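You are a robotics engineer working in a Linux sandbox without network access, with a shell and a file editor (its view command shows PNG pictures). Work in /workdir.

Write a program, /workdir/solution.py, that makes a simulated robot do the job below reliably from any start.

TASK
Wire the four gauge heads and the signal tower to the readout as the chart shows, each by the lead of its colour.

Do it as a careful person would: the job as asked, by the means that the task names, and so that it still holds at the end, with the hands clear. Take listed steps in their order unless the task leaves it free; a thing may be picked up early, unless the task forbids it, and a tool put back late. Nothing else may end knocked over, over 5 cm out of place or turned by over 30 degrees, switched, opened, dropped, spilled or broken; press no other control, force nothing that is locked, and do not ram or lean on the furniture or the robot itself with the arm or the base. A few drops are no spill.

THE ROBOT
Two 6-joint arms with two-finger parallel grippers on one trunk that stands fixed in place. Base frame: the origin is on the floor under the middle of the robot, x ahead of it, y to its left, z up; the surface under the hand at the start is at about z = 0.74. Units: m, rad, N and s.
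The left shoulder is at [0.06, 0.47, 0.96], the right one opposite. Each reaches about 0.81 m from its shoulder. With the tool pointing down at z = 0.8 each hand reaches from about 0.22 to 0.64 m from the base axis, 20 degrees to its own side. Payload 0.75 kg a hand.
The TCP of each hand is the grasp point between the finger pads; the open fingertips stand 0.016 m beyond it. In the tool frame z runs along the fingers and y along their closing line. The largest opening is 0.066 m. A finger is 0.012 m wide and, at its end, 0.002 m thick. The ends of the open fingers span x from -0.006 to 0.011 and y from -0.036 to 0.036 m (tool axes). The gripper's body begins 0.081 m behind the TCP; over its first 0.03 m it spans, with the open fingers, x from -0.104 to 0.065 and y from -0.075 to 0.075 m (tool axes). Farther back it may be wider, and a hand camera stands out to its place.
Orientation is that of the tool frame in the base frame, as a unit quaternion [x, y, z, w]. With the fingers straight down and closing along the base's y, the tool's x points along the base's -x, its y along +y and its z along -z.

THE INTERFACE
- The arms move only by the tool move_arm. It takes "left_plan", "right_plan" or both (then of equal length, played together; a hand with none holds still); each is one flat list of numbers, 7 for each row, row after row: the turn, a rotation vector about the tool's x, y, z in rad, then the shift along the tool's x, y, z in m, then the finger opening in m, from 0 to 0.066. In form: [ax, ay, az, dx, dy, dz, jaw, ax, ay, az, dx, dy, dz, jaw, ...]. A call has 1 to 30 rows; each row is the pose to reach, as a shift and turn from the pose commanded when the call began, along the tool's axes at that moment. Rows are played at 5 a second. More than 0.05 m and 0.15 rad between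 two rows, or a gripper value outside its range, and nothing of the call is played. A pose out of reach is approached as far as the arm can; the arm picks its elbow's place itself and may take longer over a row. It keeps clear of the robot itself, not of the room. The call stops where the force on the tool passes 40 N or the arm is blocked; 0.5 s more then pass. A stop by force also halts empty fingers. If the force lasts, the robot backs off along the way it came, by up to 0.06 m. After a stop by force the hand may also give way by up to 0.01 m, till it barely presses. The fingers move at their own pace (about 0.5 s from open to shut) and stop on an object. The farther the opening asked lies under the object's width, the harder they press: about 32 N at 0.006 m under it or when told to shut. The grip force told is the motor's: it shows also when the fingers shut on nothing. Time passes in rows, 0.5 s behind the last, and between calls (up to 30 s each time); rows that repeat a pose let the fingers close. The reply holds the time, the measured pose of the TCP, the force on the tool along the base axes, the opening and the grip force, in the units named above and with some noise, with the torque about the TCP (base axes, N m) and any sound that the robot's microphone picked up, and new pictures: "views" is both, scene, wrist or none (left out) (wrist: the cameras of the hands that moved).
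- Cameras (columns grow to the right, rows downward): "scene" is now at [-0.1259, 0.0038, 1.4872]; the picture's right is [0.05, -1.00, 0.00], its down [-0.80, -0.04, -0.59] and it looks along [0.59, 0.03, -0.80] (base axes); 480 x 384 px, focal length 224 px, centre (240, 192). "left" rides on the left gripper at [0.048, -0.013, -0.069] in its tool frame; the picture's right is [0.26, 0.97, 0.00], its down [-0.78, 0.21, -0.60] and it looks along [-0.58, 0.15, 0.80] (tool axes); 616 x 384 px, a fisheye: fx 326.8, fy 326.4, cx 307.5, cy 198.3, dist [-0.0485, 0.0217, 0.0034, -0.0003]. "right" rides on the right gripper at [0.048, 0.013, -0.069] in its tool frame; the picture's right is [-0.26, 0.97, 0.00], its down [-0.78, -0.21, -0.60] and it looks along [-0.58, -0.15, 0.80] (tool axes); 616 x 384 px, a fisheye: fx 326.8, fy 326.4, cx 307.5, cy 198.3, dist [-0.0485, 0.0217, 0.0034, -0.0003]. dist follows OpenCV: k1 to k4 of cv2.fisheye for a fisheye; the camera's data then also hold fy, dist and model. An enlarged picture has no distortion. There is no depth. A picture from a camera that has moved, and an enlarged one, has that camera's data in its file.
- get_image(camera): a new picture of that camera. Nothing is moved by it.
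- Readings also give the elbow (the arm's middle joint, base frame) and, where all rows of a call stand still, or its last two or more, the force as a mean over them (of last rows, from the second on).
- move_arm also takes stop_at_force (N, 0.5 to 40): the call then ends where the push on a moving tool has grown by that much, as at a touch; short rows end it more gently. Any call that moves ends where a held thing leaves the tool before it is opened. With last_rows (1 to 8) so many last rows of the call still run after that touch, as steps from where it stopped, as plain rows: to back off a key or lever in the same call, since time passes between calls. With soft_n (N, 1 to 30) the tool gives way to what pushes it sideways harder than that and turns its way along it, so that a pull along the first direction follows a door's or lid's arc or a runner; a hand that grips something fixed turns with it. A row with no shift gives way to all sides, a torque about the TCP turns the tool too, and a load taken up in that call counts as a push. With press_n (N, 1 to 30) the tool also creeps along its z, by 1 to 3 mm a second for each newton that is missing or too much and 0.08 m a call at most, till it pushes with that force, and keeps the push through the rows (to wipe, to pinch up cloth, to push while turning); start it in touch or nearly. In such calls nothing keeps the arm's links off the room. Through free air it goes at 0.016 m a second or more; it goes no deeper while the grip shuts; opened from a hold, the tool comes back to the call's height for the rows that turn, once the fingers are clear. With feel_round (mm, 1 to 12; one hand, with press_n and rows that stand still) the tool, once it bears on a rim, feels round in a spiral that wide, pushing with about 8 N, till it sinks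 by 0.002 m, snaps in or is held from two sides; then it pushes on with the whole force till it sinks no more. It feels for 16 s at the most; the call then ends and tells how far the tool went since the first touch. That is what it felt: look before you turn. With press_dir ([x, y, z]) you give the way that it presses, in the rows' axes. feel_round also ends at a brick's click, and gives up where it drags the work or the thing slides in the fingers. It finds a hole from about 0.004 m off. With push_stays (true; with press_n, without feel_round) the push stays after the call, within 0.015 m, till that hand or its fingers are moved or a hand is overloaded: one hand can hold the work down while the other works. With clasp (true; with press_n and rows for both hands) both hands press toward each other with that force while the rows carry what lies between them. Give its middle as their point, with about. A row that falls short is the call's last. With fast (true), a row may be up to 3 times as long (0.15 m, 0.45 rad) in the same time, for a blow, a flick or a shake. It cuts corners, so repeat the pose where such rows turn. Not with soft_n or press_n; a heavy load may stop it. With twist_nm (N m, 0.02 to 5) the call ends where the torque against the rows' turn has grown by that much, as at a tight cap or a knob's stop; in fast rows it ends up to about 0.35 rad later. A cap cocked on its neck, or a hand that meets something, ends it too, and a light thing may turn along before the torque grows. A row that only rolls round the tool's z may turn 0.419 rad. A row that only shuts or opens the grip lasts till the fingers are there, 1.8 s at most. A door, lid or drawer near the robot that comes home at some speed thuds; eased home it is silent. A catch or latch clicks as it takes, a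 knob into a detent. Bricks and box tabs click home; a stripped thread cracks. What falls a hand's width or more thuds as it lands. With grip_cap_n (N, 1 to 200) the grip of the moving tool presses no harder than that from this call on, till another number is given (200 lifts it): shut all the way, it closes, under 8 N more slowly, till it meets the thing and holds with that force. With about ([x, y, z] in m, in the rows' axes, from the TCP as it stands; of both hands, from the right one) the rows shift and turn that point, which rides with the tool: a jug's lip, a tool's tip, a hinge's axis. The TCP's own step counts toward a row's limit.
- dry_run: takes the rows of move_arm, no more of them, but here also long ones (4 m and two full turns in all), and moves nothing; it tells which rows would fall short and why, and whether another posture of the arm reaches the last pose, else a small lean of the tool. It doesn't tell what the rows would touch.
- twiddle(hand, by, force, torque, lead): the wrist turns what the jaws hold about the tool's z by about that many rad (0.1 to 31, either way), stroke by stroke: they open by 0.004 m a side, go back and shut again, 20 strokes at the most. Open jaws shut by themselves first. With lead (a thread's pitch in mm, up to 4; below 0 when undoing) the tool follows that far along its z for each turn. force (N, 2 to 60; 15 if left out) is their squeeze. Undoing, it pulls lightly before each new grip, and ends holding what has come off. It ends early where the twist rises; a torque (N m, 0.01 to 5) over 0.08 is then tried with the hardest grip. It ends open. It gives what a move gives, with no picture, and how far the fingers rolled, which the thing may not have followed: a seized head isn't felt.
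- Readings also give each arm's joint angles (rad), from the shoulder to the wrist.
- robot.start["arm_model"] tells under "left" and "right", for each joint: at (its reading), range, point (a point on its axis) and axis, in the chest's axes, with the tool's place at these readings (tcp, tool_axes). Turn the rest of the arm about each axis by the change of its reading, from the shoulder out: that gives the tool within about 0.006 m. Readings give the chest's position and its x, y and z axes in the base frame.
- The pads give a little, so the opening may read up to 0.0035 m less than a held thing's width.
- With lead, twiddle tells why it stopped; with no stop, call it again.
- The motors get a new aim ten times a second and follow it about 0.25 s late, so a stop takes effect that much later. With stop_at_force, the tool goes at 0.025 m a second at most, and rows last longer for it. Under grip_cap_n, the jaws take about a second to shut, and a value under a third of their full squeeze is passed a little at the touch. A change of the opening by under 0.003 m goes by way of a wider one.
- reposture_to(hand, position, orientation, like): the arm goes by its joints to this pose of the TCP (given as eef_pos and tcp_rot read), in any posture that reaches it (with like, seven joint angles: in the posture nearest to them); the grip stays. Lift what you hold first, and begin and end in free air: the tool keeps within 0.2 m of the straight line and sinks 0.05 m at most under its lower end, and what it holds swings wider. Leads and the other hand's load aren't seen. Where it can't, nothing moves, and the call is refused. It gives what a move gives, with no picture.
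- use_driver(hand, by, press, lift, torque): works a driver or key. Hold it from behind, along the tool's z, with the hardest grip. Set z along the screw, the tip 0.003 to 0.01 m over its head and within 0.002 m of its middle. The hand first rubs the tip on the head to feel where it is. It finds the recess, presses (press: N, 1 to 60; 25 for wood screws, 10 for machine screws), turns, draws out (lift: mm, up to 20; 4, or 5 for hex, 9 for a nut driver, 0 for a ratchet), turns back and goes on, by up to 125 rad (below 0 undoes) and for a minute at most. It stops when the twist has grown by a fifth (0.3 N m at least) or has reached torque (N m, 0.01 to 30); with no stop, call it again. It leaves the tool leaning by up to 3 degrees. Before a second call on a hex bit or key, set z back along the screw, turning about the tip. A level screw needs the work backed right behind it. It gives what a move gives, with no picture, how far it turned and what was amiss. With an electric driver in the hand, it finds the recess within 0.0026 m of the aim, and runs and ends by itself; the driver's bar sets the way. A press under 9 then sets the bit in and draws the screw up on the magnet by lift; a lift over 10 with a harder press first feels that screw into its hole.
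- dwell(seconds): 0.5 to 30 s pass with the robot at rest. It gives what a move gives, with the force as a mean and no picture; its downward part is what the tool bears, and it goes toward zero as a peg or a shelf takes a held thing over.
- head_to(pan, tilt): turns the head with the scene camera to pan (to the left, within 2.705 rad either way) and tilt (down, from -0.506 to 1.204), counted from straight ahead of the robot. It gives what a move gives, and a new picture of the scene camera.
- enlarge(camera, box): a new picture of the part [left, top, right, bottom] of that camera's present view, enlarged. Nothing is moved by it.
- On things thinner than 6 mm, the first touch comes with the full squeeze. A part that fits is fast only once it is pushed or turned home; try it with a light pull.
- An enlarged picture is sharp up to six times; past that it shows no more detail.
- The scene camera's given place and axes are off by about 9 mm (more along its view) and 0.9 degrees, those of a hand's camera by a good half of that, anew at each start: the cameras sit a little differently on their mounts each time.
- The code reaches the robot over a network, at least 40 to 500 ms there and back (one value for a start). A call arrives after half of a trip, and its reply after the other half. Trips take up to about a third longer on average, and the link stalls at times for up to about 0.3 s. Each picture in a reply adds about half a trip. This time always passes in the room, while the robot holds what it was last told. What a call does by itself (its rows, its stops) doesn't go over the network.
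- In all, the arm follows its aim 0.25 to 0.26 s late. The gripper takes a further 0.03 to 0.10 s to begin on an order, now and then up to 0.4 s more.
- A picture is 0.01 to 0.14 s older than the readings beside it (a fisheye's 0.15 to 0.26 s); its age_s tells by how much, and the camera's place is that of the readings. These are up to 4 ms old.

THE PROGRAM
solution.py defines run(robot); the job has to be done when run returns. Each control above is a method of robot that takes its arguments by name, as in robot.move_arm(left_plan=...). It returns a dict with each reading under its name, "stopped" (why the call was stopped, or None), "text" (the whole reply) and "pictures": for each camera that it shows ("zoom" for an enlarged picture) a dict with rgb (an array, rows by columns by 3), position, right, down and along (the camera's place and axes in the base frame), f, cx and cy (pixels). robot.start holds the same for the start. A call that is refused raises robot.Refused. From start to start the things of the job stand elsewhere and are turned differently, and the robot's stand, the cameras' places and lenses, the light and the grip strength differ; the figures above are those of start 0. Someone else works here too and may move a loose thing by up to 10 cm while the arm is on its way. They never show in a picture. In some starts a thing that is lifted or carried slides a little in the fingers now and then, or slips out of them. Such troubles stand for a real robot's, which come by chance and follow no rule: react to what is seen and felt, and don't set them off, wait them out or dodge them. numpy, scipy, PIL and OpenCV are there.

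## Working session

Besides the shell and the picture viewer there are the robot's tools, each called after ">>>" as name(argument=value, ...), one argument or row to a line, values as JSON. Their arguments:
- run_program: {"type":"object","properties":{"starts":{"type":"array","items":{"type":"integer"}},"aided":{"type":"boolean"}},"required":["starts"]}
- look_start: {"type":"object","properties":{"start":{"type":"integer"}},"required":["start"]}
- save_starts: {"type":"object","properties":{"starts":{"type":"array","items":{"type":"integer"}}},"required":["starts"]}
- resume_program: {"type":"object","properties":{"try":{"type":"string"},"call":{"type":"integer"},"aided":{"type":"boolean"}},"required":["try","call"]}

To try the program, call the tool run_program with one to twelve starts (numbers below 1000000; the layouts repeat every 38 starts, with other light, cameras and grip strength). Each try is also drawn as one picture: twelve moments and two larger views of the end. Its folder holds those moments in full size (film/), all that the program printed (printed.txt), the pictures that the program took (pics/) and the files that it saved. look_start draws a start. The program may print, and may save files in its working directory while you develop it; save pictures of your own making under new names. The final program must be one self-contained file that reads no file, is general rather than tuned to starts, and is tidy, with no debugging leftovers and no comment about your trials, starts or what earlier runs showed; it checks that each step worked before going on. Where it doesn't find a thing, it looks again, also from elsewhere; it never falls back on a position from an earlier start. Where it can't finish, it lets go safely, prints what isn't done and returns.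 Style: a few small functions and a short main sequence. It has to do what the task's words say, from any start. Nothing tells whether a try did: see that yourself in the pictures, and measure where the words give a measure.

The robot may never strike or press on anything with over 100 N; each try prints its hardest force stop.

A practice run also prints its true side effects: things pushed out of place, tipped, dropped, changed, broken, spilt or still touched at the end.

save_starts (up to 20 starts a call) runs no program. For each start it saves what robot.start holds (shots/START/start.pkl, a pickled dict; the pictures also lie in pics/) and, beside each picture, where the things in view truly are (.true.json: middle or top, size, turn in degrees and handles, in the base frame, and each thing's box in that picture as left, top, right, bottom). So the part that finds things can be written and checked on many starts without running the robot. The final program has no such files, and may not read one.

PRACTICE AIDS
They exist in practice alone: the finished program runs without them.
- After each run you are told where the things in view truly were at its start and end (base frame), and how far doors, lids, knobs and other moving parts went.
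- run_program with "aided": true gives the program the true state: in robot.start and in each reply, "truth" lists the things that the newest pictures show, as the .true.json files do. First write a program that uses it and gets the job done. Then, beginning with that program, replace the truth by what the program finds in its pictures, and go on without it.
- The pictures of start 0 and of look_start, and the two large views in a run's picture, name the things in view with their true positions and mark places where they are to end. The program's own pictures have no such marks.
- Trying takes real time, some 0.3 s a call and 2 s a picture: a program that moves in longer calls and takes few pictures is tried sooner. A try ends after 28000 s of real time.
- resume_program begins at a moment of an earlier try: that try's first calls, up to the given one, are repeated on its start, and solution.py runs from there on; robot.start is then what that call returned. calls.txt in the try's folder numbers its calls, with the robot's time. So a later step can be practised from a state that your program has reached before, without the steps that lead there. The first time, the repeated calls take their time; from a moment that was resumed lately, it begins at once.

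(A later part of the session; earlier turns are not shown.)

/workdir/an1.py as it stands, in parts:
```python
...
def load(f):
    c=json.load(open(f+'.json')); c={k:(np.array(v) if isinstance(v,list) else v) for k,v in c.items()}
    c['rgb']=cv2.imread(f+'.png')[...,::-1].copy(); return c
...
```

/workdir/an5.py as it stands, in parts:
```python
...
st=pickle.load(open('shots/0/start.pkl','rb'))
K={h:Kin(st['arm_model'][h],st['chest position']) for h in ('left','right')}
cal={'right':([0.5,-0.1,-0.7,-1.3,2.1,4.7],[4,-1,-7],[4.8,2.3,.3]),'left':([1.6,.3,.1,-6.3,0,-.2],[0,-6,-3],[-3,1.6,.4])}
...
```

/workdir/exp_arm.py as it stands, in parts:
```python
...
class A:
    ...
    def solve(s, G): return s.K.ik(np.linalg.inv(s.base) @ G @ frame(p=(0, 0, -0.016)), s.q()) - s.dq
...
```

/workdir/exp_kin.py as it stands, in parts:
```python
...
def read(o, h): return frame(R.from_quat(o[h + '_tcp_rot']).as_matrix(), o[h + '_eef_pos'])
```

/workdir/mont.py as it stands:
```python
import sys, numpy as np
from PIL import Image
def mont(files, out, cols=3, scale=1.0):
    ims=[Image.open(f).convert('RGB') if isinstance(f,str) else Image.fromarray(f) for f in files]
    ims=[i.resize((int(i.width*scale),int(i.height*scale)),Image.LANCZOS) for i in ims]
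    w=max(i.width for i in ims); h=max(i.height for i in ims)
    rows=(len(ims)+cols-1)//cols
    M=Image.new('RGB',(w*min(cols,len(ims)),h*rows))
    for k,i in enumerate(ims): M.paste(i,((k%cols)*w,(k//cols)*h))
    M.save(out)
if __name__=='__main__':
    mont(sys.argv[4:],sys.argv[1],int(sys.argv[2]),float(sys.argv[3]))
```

View /workdir/tmp/m.png

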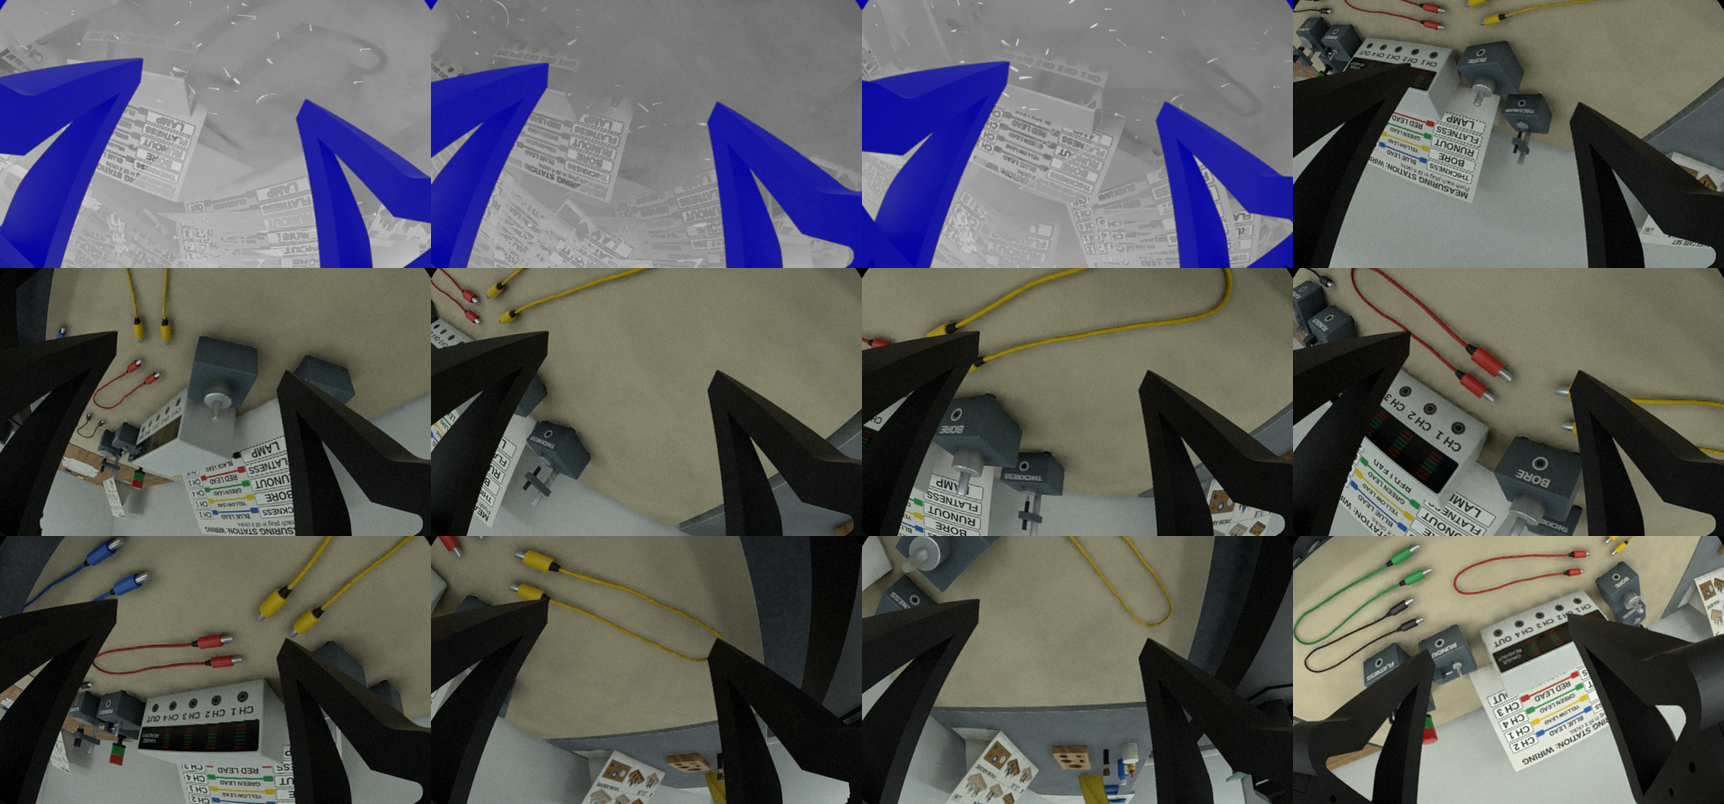

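```bash
cd /workdir; mkdir -p src; cat > src/a_geometry.py <<'EOF'
"""Wires the gauge heads and the signal tower to the readout as the chart shows.

Poses are 4x4 matrices in the base frame. A socket's frame lies in its mouth, x pointing
inward. A plug's frame lies in its front face, x along the pin, so the two coincide once the
plug is home. A hand's frame lies between the fingertips, x away from its camera, z up the fingers.
"""
import itertools
from dataclasses import dataclass

import cv2
import numpy as np
from scipy.optimize import least_squares, linear_sum_assignment
from scipy.spatial.transform import Rotation

TABLE_Z = 0.74
SOCKET_Z = TABLE_Z + 0.03
PLATFORM_EDGE, PLATFORM_Z = 0.18, 0.835
PIN, BODY, BOOT, CABLE = 0.013, 0.028, 0.010, 0.42
PLUG_RADIUS, CABLE_RADIUS = 0.0074, 0.002
PORT_RING = ((0.009, -1),)                 # (radius, +1 if lighter inside) on the readout
HEAD_RING = ((0.009, 1), (0.0068, -1))     # the same on a gauge head or the tower
HUES = {"red": 0, "yellow": 48, "green": 135, "blue": 218}
COLOURS = (*HUES, "black")


class Setback(Exception):
    """A step did not work; the job goes on from a fresh look."""


# ---------------------------------------------------------------- geometry

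def frame(turn=(0, 0, 0), place=(0, 0, 0)):
    result = np.eye(4)
    result[:3, :3] = cv2.Rodrigues(np.asarray(turn, float))[0]
    result[:3, 3] = place
    return result


def pose(x=0.0, y=0.0, z=0.0, yaw=0.0, roll=0.0, tilt=0.0):
    """Angles in degrees; a positive tilt raises the x axis."""
    turn = Rotation.from_euler("ZXY", [yaw, roll, -tilt], degrees=True)
    return frame(turn.as_rotvec(), (x, y, z))


def turn_of(matrix):
    return Rotation.from_matrix(matrix[:3, :3]).as_rotvec()


def yaw_of(matrix):
    return np.degrees(np.arctan2(matrix[1, 0], matrix[0, 0]))


def apply(matrix, points):
    return np.asarray(points) @ matrix[:3, :3].T + matrix[:3, 3]


def distance(a, b):
    return np.linalg.norm(a[:3, 3] - b[:3, 3])


def unit(vectors):
    return vectors / (np.linalg.norm(vectors, axis=-1, keepdims=True) + 1e-12)


def lattice(xs, ys, zs=(0.0,)):
    return np.array(list(itertools.product(xs, ys, zs)), float)


def circles(*sections):
    """Points on circles about the x axis, each given as (x, radius)."""
    angles = np.linspace(0, 2 * np.pi, 72, endpoint=False)
    return np.vstack([np.stack([np.full(72, x), r * np.cos(angles), r * np.sin(angles)], 1)
                      for x, r in sections])


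inverse = np.linalg.inv
EOF
cat > src/b_vision.py <<'EOF'


# ---------------------------------------------------------------- pictures

def given_pose(picture):
    result = frame(place=picture["position"])
    axes = np.array([picture["right"], picture["down"], picture["along"]]).T
    result[:3, :3] = Rotation.from_matrix(axes).as_matrix()
    return result


class View:
    """A picture with its lens and the pose of its camera."""

    def __init__(self, picture, camera):
        self.rgb = np.asarray(picture["rgb"], np.float32)
        self.camera = camera
        self.focal = np.array([picture["f"], picture.get("fy", picture["f"])])
        self.centre = np.array([picture["cx"], picture["cy"]]) - 0.5
        self.fisheye = picture["dist"] if picture.get("model") == "fisheye" else None

    def stretch(self, angle):
        return np.polyval([*self.fisheye[::-1], 1], angle ** 2)

    def project(self, points):
        local = apply(inverse(self.camera), points)
        across, depth = local[..., :2], local[..., 2:]
        if self.fisheye is None:
            return self.centre + self.focal * across / np.maximum(depth, 1e-3)
        angle = np.arctan2(np.linalg.norm(across, axis=-1, keepdims=True), depth)
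        return self.centre + self.focal * unit(across) * angle * self.stretch(angle)

    def rays(self, pixels):
        """Unit directions in the camera's frame."""
        flat = (np.asarray(pixels) - self.centre) / self.focal
        radius = np.linalg.norm(flat, axis=-1, keepdims=True)
        angle = np.arctan(radius)
        if self.fisheye is not None:
            for _ in range(8):
                angle = radius / self.stretch(angle)
        return np.concatenate([unit(flat) * np.sin(angle), np.cos(angle)], -1)

    def on_level(self, pixel, z):
        ray = self.camera[:3, :3] @ self.rays(pixel)
        return self.camera[:3, 3] + ray * (z - self.camera[2, 3]) / min(ray[2], -1e-3)

    def plane(self, corner, right, down, size):
        """The picture as it lies on a plane; right and down are the steps of one pixel."""
        columns, rows = np.meshgrid(np.arange(size[0]), np.arange(size[1]))
        points = corner + columns[..., None] * np.array(right) + rows[..., None] * np.array(down)
        fill = tuple(map(float, np.median(self.rgb[::8, ::8], (0, 1))))
        return cv2.remap(self.rgb, self.project(points).astype(np.float32), None,
                         cv2.INTER_LINEAR, borderValue=fill)


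def sample(image, pixels):
    return cv2.remap(image, pixels.astype(np.float32), None, cv2.INTER_LINEAR,
                     borderMode=cv2.BORDER_REPLICATE)


def blur(image, sigma):
    return cv2.GaussianBlur(image.astype(np.float32), (0, 0), sigma)


def morph(mask, operation, size):
    kernel = cv2.getStructuringElement(cv2.MORPH_ELLIPSE, (size, size))
    return cv2.morphologyEx(mask.astype(np.uint8), operation, kernel) > 0


def blobs(mask):
    """The label image, and (label, left, top, width, height, area) of each connected part."""
    count, labels, stats, _ = cv2.connectedComponentsWithStats(mask.astype(np.uint8))
    return labels, [(k, *stats[k]) for k in range(1, count)]


def likeness(rgb, colour):
    """From 0 to 1: how much each pixel looks like a lead of that colour."""
    hue, _, value = cv2.split(cv2.cvtColor(rgb, cv2.COLOR_RGB2HSV))
    strength = (value - rgb.min(2)) / (value + 6)
    if colour == "black":
        dark = np.clip(1.5 - 2.2 * value / np.percentile(value[::4, ::4], 80), 0, 1)
        return (dark * np.clip(3 - 6 * strength, 0, 1)).astype(np.float32)
    off = np.abs((hue - HUES[colour] + 180) % 360 - 180)
    floor = 0.45 if colour == "yellow" else 0.33
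    return np.clip((strength - floor) / 0.28, 0, 1) * np.clip((32 - off) / 10, 0, 1)


# ---------------------------------------------------------------- fitting shapes to edges

def outline(view, at, corners, count=72):
    """Points round the silhouette of a convex shape, and their outward normals in the picture."""
    pixels = view.project(apply(at, corners))
    ring = cv2.convexHull(pixels.astype(np.float32), returnPoints=False).ravel()
    ring = np.append(ring, ring[0])
    walked = np.r_[0, np.cumsum(np.linalg.norm(np.diff(pixels[ring], axis=0), axis=1))]
    stops = np.linspace(0, walked[-1], count, endpoint=False)
    points = np.stack([np.interp(stops, walked, corners[ring, k]) for k in range(3)], 1)
    pixels = view.project(apply(at, points))
    normals = unit((np.roll(pixels, -1, 0) - np.roll(pixels, 1, 0))[:, ::-1] * (1, -1))
    return points, normals * np.sign(np.sum(normals * (pixels - pixels.mean(0))))


def search_shape(view, parts, guess, spread, scale):
    """The change of pose, in units of spread, that gives the most contrast across the outlines."""
    rng = np.random.default_rng(0)
    edges = [(*outline(view, guess, corners, 36), blur(field, max(0.6, 0.0005 * scale)))
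             for corners, field in parts]
    best = np.zeros((1, 6))
    for width, count in ((1.2, 4000), (0.35, 1500), (0.12, 1000)):
        tries = best[np.arange(count) % len(best)] + rng.normal(0, width, (count, 6))
        tries[:len(best)] = best
        tries *= spread > 0
        turns = Rotation.from_rotvec(tries[:, :3] * spread[:3]).as_matrix()
        score = -0.003 * np.sum(tries ** 2, 1)
        for points, normals, field in edges:
            moved = points @ turns.transpose(0, 2, 1) + (tries[:, 3:] * spread[3:])[:, None]
            pixels, step = view.project(apply(guess, moved)), normals * max(1.2, 0.001 * scale)
            contrast = sample(field, pixels - step) - sample(field, pixels + step)
            score += np.clip(contrast, -0.1, 0.6).mean(1) / len(edges)
        best = tries[np.argsort(-score)[:20]]
    return best[0]


def nearest_edges(field, pixels, normals, reach):
    """How far along each normal the field falls most steeply, and by how much it falls there."""
    steps = np.linspace(-reach, reach, 41)
    line = pixels[:, None] + normals[:, None] * steps[:, None]
    fall = sample(field, line - normals[:, None]) - sample(field, line + normals[:, None])
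    peak = np.argmax(np.sqrt(np.maximum(fall, 0)) * (1 - 0.3 * (steps / reach) ** 2), 1)
    for _ in range(4):
        near = np.clip(peak[:, None] + (-1, 0, 1), 0, 40)
        peak = np.clip(peak + np.argmax(np.take_along_axis(fall, near, 1), 1) - 1, 0, 40)
    return steps[peak], fall[np.arange(len(peak)), peak] * (peak % 40 > 0)


def fit_shape(view, parts, guess, spread):
    """Fits convex parts, each (corners, field that is high inside it), near a guessed pose.

    spread holds the doubt about the guess: three turns and three shifts in its own axes.
    Returns the pose and the share of the outline that lies on an edge.
    """
    spread = np.array(spread, float)
    scale = view.focal[0] / distance(view.camera, guess)
    tolerance = max(0.5, 0.00022 * scale)

    def placed(change):
        return guess @ frame(*np.split(change * spread, 2))

    change = search_shape(view, parts, guess, spread, scale)
    fields = [blur(field, max(0.5, 0.00008 * scale)) for _, field in parts]
    for reach in (0.0014, 0.001, 0.001, 0.0007, 0.0007, 0.0006, 0.0006):
        normal, pull, found = np.eye(6), -change, []
        for (corners, _), field in zip(parts, fields):
            points, normals = outline(view, placed(change), corners)
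            pixels = view.project(apply(placed(change), points))
            miss, fall = nearest_edges(field, pixels, normals, max(2.0, reach * scale))
            nudged = [view.project(apply(placed(change + d), points)) for d in np.eye(6) * 1e-3]
            slopes = np.sum((np.array(nudged) - pixels) * normals, 2) * 1e3
            weight = np.clip(fall / 0.08 - 0.4, 0, 1) / (1 + (miss / tolerance) ** 2)
            weighted = slopes * weight / tolerance ** 2
            normal, pull = normal + weighted @ slopes.T, pull + weighted @ miss
            found.append((fall > 0.05) & (np.abs(miss) < 1.6 * tolerance))
        change = change + np.linalg.solve(normal, pull)
    return placed(change), np.mean(found)


def fit_ring(view, ring, guess, spread):
    grey = view.rgb.mean(2)
    around = sample(grey, view.project(apply(guess, circles((0, 0.004), (0, 0.008), (0, 0.012))))[None])
    grey = grey / (np.percentile(around, 95) + 5)
    return fit_shape(view, [(circles((0, r)), sign * grey) for r, sign in ring], guess, spread)


def fit_plug(view, colour, guess, spread):
    bevel = 0.0007
    body = circles((0, PLUG_RADIUS - bevel), (-bevel, PLUG_RADIUS),
                   (bevel - BODY, PLUG_RADIUS), (-BODY, PLUG_RADIUS - bevel))
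    boot = circles((-BODY, 0.0051), (-BODY - BOOT, 0.0032))
    dark = -0.6 * np.log(view.rgb.max(2) + 12)
    field = dark if colour == "black" else likeness(view.rgb, colour)
    return fit_shape(view, [(body, field), (boot, dark)], guess, spread)


# ---------------------------------------------------------------- sockets, labels and the chart

@dataclass(eq=False)
class Socket:
    at: np.ndarray
    ring: tuple
    word: np.ndarray
    colour: str = ""
    done: bool = False


def ring_marks(view):
    """(kind of ring, middle pixel, long diameter) of all that is shaped like a socket's ring."""
    grey = blur(view.rgb.mean(2), 0.5)
    ground = cv2.medianBlur(np.clip(grey, 0, 255).astype(np.uint8), 61) + 2.0
    ratio = cv2.resize(grey / ground, None, fx=2, fy=2, interpolation=cv2.INTER_CUBIC)
    masks = [(HEAD_RING, ratio > level) for level in (1.5, 1.25, 1.8, 1.05, 0.85)]
    masks += [(PORT_RING, ratio < level) for level in (0.7, 0.55, 0.85)]
    marks = []
    for ring, mask in masks:
        contours, links = cv2.findContours(mask.astype(np.uint8), cv2.RETR_CCOMP, cv2.CHAIN_APPROX_NONE)
        for k, contour in enumerate(contours):
            if links[0, k, 3] >= 0 or not 45 < len(contour) < 400:
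                continue
            middle, (short, long), angle = cv2.fitEllipse(contour)
            local = (contour[:, 0] - middle) @ frame((0, 0, np.radians(angle)))[:2, :2]
            if not short > 0.3 * long or np.std(np.linalg.norm(2 * local / (short, long), axis=1)) > 0.05:
                continue
            pixel = np.array(middle) / 2 - 0.25
            if all(np.linalg.norm(pixel - other[1]) > 5 for other in marks):
                marks.append((ring, pixel, long / 2))
    return marks


def word_image(ink, shortest):
    """The letters in a patch of ink, levelled and scaled to one size; None if there are none."""
    ink = np.clip(ink / (np.percentile(ink, 99) + 1e-6), 0, 1).astype(np.float32)
    labels, parts = blobs(ink > 0.5)
    letters = np.isin(labels, [k for k, x, y, w, h, area in parts
                               if h >= shortest and area > 0.2 * w * h and min(x, y) > 0
                               and x + w < ink.shape[1] and y + h < ink.shape[0]])
    rows, columns = np.nonzero(letters)
    if len(rows) < 3 * shortest ** 2:
        return None
    slope = min(np.linspace(-0.3, 0.3, 61),
                key=lambda s: np.ptp(np.percentile(rows - s * columns, (3, 97))))
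    top, bottom = np.percentile(rows - slope * columns, (2, 98))
    left, right = np.percentile(columns, (0.3, 99.7))
    x, y = np.meshgrid(left + (right - left) * np.linspace(-0.03, 1.03, 120),
                       top + (bottom - top) * np.linspace(-0.1, 1.1, 24))
    return blur(sample(ink, np.dstack([x, y + slope * x])), 1.0)


def word_match(a, b):
    scores = []
    for slant in np.linspace(-0.4, 0.4, 9):
        shear = np.array([[1, slant, 3 - 12 * slant], [0, 1, 1]])
        scores.append(cv2.matchTemplate(cv2.warpAffine(a, shear, (126, 26)), b, cv2.TM_CCOEFF_NORMED).max())
    return max(scores)


def read_label(view, at, ring):
    half, step = (0.025 if ring is PORT_RING else 0.05), 0.0004
    grey = view.plane(apply(at, (0, half, 0.036)), -step * at[:3, 1], (0, 0, -step),
                      (int(2 * half / step), 72)).mean(2)
    operation = cv2.MORPH_BLACKHAT if ring is PORT_RING else cv2.MORPH_TOPHAT
    return word_image(cv2.morphologyEx(grey, operation, np.ones((17, 17), np.uint8)), 10)


def find_sockets(view):
    sockets = []
    for ring, pixel, diameter in ring_marks(view):
        place = view.on_level(pixel, SOCKET_Z)
        size = diameter / view.focal[0] * np.linalg.norm(place - view.camera[:3, 3])
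        if not (0.014 < size < 0.025 and 0.3 < place[0] < 0.9 and abs(place[1]) < 0.75):
            continue
        at, found = max((fit_ring(view, ring, pose(*place, yaw), (0, 0, 0.25, 0.001, 0.001, 0))
                         for yaw in (-20, 20)), key=lambda fit: fit[1])
        word = read_label(view, at, ring) if found > 0.75 and abs(yaw_of(at)) < 65 else None
        if word is not None:
            sockets.append(Socket(at, ring, word))
    return sockets


def chart_word(grey, end, length, span):
    """The word beside one end of a drawn lead; span is how far it may reach, in lead lengths."""
    x, y = np.meshgrid(np.arange(*sorted((0, span)), 0.004), np.arange(-0.16, 0.12, 0.004))
    patch = blur(sample(grey, end + x[..., None] * length + y[..., None] * (0, length[0])), 1.2)
    ink = cv2.morphologyEx(patch, cv2.MORPH_BLACKHAT, np.ones((21, 21), np.uint8))
    for line in ((1, 41), (35, 1)):
        ink -= cv2.morphologyEx(ink, cv2.MORPH_OPEN, np.ones(line, np.uint8))
    return word_image(cv2.morphologyEx(ink, cv2.MORPH_OPEN, np.ones((3, 3), np.uint8)), 12)


def read_chart(view, readout):
    """For each colour whose row shows: the words at the two ends of its drawn lead."""
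    step = 0.0008
    rgb = view.plane(apply(readout, (0.2, 0.4, 0.36)), -step * readout[:3, 1], (0, 0, -step), (1000, 500))
    grey, rows = rgb.mean(2), {}
    for colour in COLOURS:
        mask = morph(likeness(rgb, colour) > 0.5, cv2.MORPH_OPEN, 3)
        labels, parts = blobs(mask)
        for k, _, _, width, height, area in parts:
            if not (100 < width < 280 and height < 0.45 * width and area < 0.08 * width ** 2):
                continue
            knobs, ends = blobs(morph(labels == k, cv2.MORPH_OPEN, 11))
            ends = sorted(tuple(np.argwhere(knobs == end[0]).mean(0)[::-1]) for end in ends)
            if len(ends) != 2 or ends[1][0] - ends[0][0] < 0.7 * width:
                continue
            middle, length = np.mean(ends, 0), 1.15 * np.subtract(ends[1], ends[0])
            words = (chart_word(grey, middle - length / 2, length, -0.85),
                     chart_word(grey, middle + length / 2, length, 0.47))
            if all(word is not None for word in words):
                rows[colour] = words
    return rows


# ---------------------------------------------------------------- leads on the bench

class TopView:
    """Where each colour of lead shows on the bench, from above, at a pixel a millimetre."""

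    CORNER = np.array([0.1, -0.7, TABLE_Z + PLUG_RADIUS])

    def __init__(self, view, boxes):
        rgb = view.plane(self.CORNER, (0.001, 0, 0), (0, 0.001, 0), (700, 1400))
        hidden = np.zeros(rgb.shape[:2], np.uint8)
        eye = view.camera[:3, 3]
        for at, low, high in boxes:
            rays = apply(at, lattice(*zip(low, high))) - eye
            shadow = eye + rays * (self.CORNER[2] - eye[2]) / np.minimum(rays[:, 2:], -0.01)
            cv2.fillConvexPoly(hidden, cv2.convexHull(self.pixels(shadow).astype(np.int32)), 1)
        self.maps = {colour: likeness(rgb, colour) for colour in COLOURS}
        self.maps["black"] *= ~morph(self.maps["black"] > 0.5, cv2.MORPH_OPEN, 37) & (hidden == 0)
        self.clutter = np.max(list(self.maps.values()), 0)

    def pixels(self, points):
        return (points[..., :2] - self.CORNER[:2]) * 1000

    def mean(self, image, at, points):
        return float(sample(image, self.pixels(apply(at, points))[None]).mean())

    def plug_scores(self, colour, middles, yaw):
        own, turn = self.maps[colour], pose(yaw=yaw)[:2, :2]
        pattern = ((own, 1.0, range(-12, 13, 4), (-6, -3, 3, 6)),
                   (own, -0.5, range(-12, 13, 6), (-11, 11)),
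                   (own, -0.3, (-21, -18, 18, 21), (-8, 8)),
                   (own, -0.3, (19, 22, 25), (-1, 1)),
                   (self.maps["black"], 0.3, (-22, -20, -18), (-2, 0, 2)),
                   (own, 0.2, (-34, -31, -28), (0,)))
        return sum(weight * sample(image, middles[:, None] + lattice(xs, ys)[:, :2] @ turn.T).mean(1)
                   for image, weight, xs, ys in pattern)

    def plugs(self, colour):
        """Poses of the plugs of one colour, the clearest first."""
        thick = morph(morph(self.maps[colour] > 0.4, cv2.MORPH_CLOSE, 7), cv2.MORPH_OPEN, 7)
        middles = np.argwhere(morph(thick, cv2.MORPH_DILATE, 5))[:30000, ::-1]
        if not len(middles):
            return []
        yaws = np.arange(-180, 180, 5)
        scores = np.array([self.plug_scores(colour, middles, yaw) for yaw in yaws])
        found = []
        while scores.max() > 0.8:
            turn, k = np.unravel_index(scores.argmax(), scores.shape)
            found.append(pose(*(self.CORNER + (*middles[k] / 1000, 0)), yaws[turn]) @ pose(BODY / 2))
            scores[:, np.linalg.norm(middles - middles[k], axis=1) < 14] = 0
        return found
EOF
cat > dev.py <<'EOF'
import glob, pickle, time, sys
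exec(''.join(open(f).read() for f in sorted(glob.glob('/workdir/src/*.py'))))
from mont import mont
np.set_printoptions(precision=3,suppress=True,linewidth=170)
def u8(a): return np.clip(a,0,255).astype('u1')
def g3(a): return np.dstack([u8(a*255)]*3)
EOF
cat > t1.py <<'EOF'
from dev import *
ims=[]
for r in sorted(glob.glob('runs/011_*')):
    L=pickle.load(open(r+'/log.pkl','rb')); s=[o for k,h,t,o in L if k=='survey'][0]; v=View(s,given_pose(s)); t=time.time()
    S=sorted(find_sockets(v),key=lambda s:-s.at[1,3]); t=time.time()-t
    print(r[-7:],'%.1fs'%t,' '.join('%s(%.2f,%.2f,%d)'%('PH'[s.ring is HEAD_RING],*s.at[:2,3],yaw_of(s.at)) for s in S))
    P=[s for s in S if s.ring is PORT_RING]; H=[s for s in S if s.ring is HEAD_RING]
    rows=read_chart(v,P[len(P)//2].at)
    for k,G in enumerate((H,P)):
        if not rows: continue
        M=np.array([[word_match(w[k],s.word) for s in G] for w in rows.values()]); a,b=linear_sum_assignment(-M)
        print('    ',' '.join('%s>%d %.2f/%.2f'%(list(rows)[i],j,M[i,j],np.delete(M[i],j).max()) for i,j in zip(a,b)))
    col=[s.word for s in S]+[np.zeros((24,120))]*(12-len(S))+[w[k] for k in (0,1) for w in rows.values()]
    ims.append(g3(np.vstack(col)))
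mont(ims,'tmp/m.png',8,1.2)
EOF
python3 t1.py
```

```text
_start1 2.0s P(0.52,0.13,0) P(0.52,0.09,1) P(0.52,0.04,7) P(0.53,-0.00,7) P(0.53,-0.05,9)
     
     red>2 0.92/0.85 yellow>0 0.82/0.82 green>3 0.85/0.79 blue>1 0.91/0.87 black>4 0.93/0.41
start11 1.5s H(0.60,0.46,-20) H(0.62,0.30,1) P(0.58,0.21,-4) P(0.57,0.16,-4) P(0.57,0.11,-4) P(0.57,0.07,-4) P(0.57,0.02,-4) H(0.59,-0.07,-15) H(0.59,-0.20,2)
     red>3 0.91/0.39 yellow>1 0.96/0.41 green>2 0.92/0.40 blue>0 0.85/0.45
     red>2 0.94/0.90 yellow>0 0.97/0.85 green>3 0.95/0.85 blue>1 0.96/0.91 black>4 0.97/0.43
_start2 2.1s H(0.44,0.49,18) H(0.52,0.32,21) P(0.47,0.20,9) P(0.48,0.15,9) P(0.49,0.11,9) P(0.49,0.06,7) P(0.50,0.01,7) H(0.44,-0.10,-3) H(0.61,-0.21,8) H(0.56,-0.32,-7)
     red>3 0.91/0.43 yellow>1 0.96/0.42 green>2 0.94/0.40 blue>0 0.89/0.44 black>4 0.95/0.43
     red>2 0.89/0.84 yellow>0 0.92/0.85 green>3 0.95/0.79 blue>1 0.95/0.89 black>4 0.29/0.64
_start4 1.6s H(0.51,0.44,4) H(0.55,0.27,20) P(0.47,0.16,2) P(0.48,0.12,2) P(0.48,0.07,2) P(0.48,0.02,2) P(0.48,-0.02,2) H(0.49,-0.12,-16) H(0.63,-0.21,8) H(0.52,-0.35,-14)
     red>3 0.91/0.39 yellow>1 0.93/0.40 green>2 0.96/0.40 blue>0 0.86/0.46 black>4 0.90/0.38
     red>2 0.89/0.86 yellow>0 0.96/0.84 green>3 0.92/0.81 blue>1 0.96/0.88 black>4 0.97/0.36
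_start5 1.9s H(0.48,0.33,10) H(0.50,0.22,-14) P(0.48,0.09,2) P(0.48,0.05,2) P(0.49,0.00,2) P(0.49,-0.04,2) P(0.49,-0.09,2) H(0.53,-0.20,9) H(0.50,-0.32,7) H(0.51,-0.40,2)
     red>3 0.93/0.39 yellow>1 0.95/0.40 green>2 0.95/0.39 blue>0 0.86/0.42 black>4 0.94/0.37
     red>2 0.94/0.87 yellow>0 0.95/0.83 green>3 0.97/0.82 blue>1 0.94/0.90 black>4 0.95/0.39
_start6 1.6s H(0.54,0.37,6) H(0.49,0.23,4) P(0.48,0.10,-4) P(0.47,0.06,-4) P(0.47,0.01,-4) P(0.47,-0.04,-4) P(0.46,-0.08,-4) H(0.52,-0.19,-3) H(0.50,-0.30,-6) H(0.51,-0.41,-16)
     red>3 0.94/0.44 yellow>1 0.94/0.46 green>2 0.92/0.39 blue>0 0.89/0.45 black>4 0.93/0.38
     red>2 0.95/0.87 yellow>0 0.97/0.85 green>3 0.94/0.81 blue>1 0.95/0.89 black>4 0.31/0.61
_start8 1.8s H(0.65,0.20,30) H(0.51,0.11,29) P(0.54,0.00,-1) P(0.54,-0.04,0) P(0.54,-0.09,-1) P(0.54,-0.13,0) P(0.54,-0.18,0) H(0.49,-0.28,3) H(0.46,-0.40,4)
     red>3 0.88/0.46 yellow>1 0.96/0.40 green>2 0.91/0.37 blue>0 0.85/0.43
     red>2 0.96/0.87 yellow>0 0.97/0.84 green>3 0.93/0.84 blue>1 0.94/0.91 black>4 0.96/0.37
_start9 2.0s H(0.54,0.46,22) H(0.52,0.33,0) P(0.56,0.20,-4) P(0.55,0.15,-4) P(0.55,0.10,-4) P(0.55,0.06,-4) P(0.54,0.01,-4) H(0.54,-0.09,-11) H(0.57,-0.21,1) H(0.58,-0.31,-19)
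     red>3 0.89/0.40 yellow>1 0.94/0.39 green>2 0.93/0.37 blue>0 0.83/0.46 black>4 0.94/0.36
     red>2 0.95/0.88 yellow>0 0.83/0.84 green>3 0.95/0.84 blue>1 0.94/0.90 black>4 0.96/0.40
```

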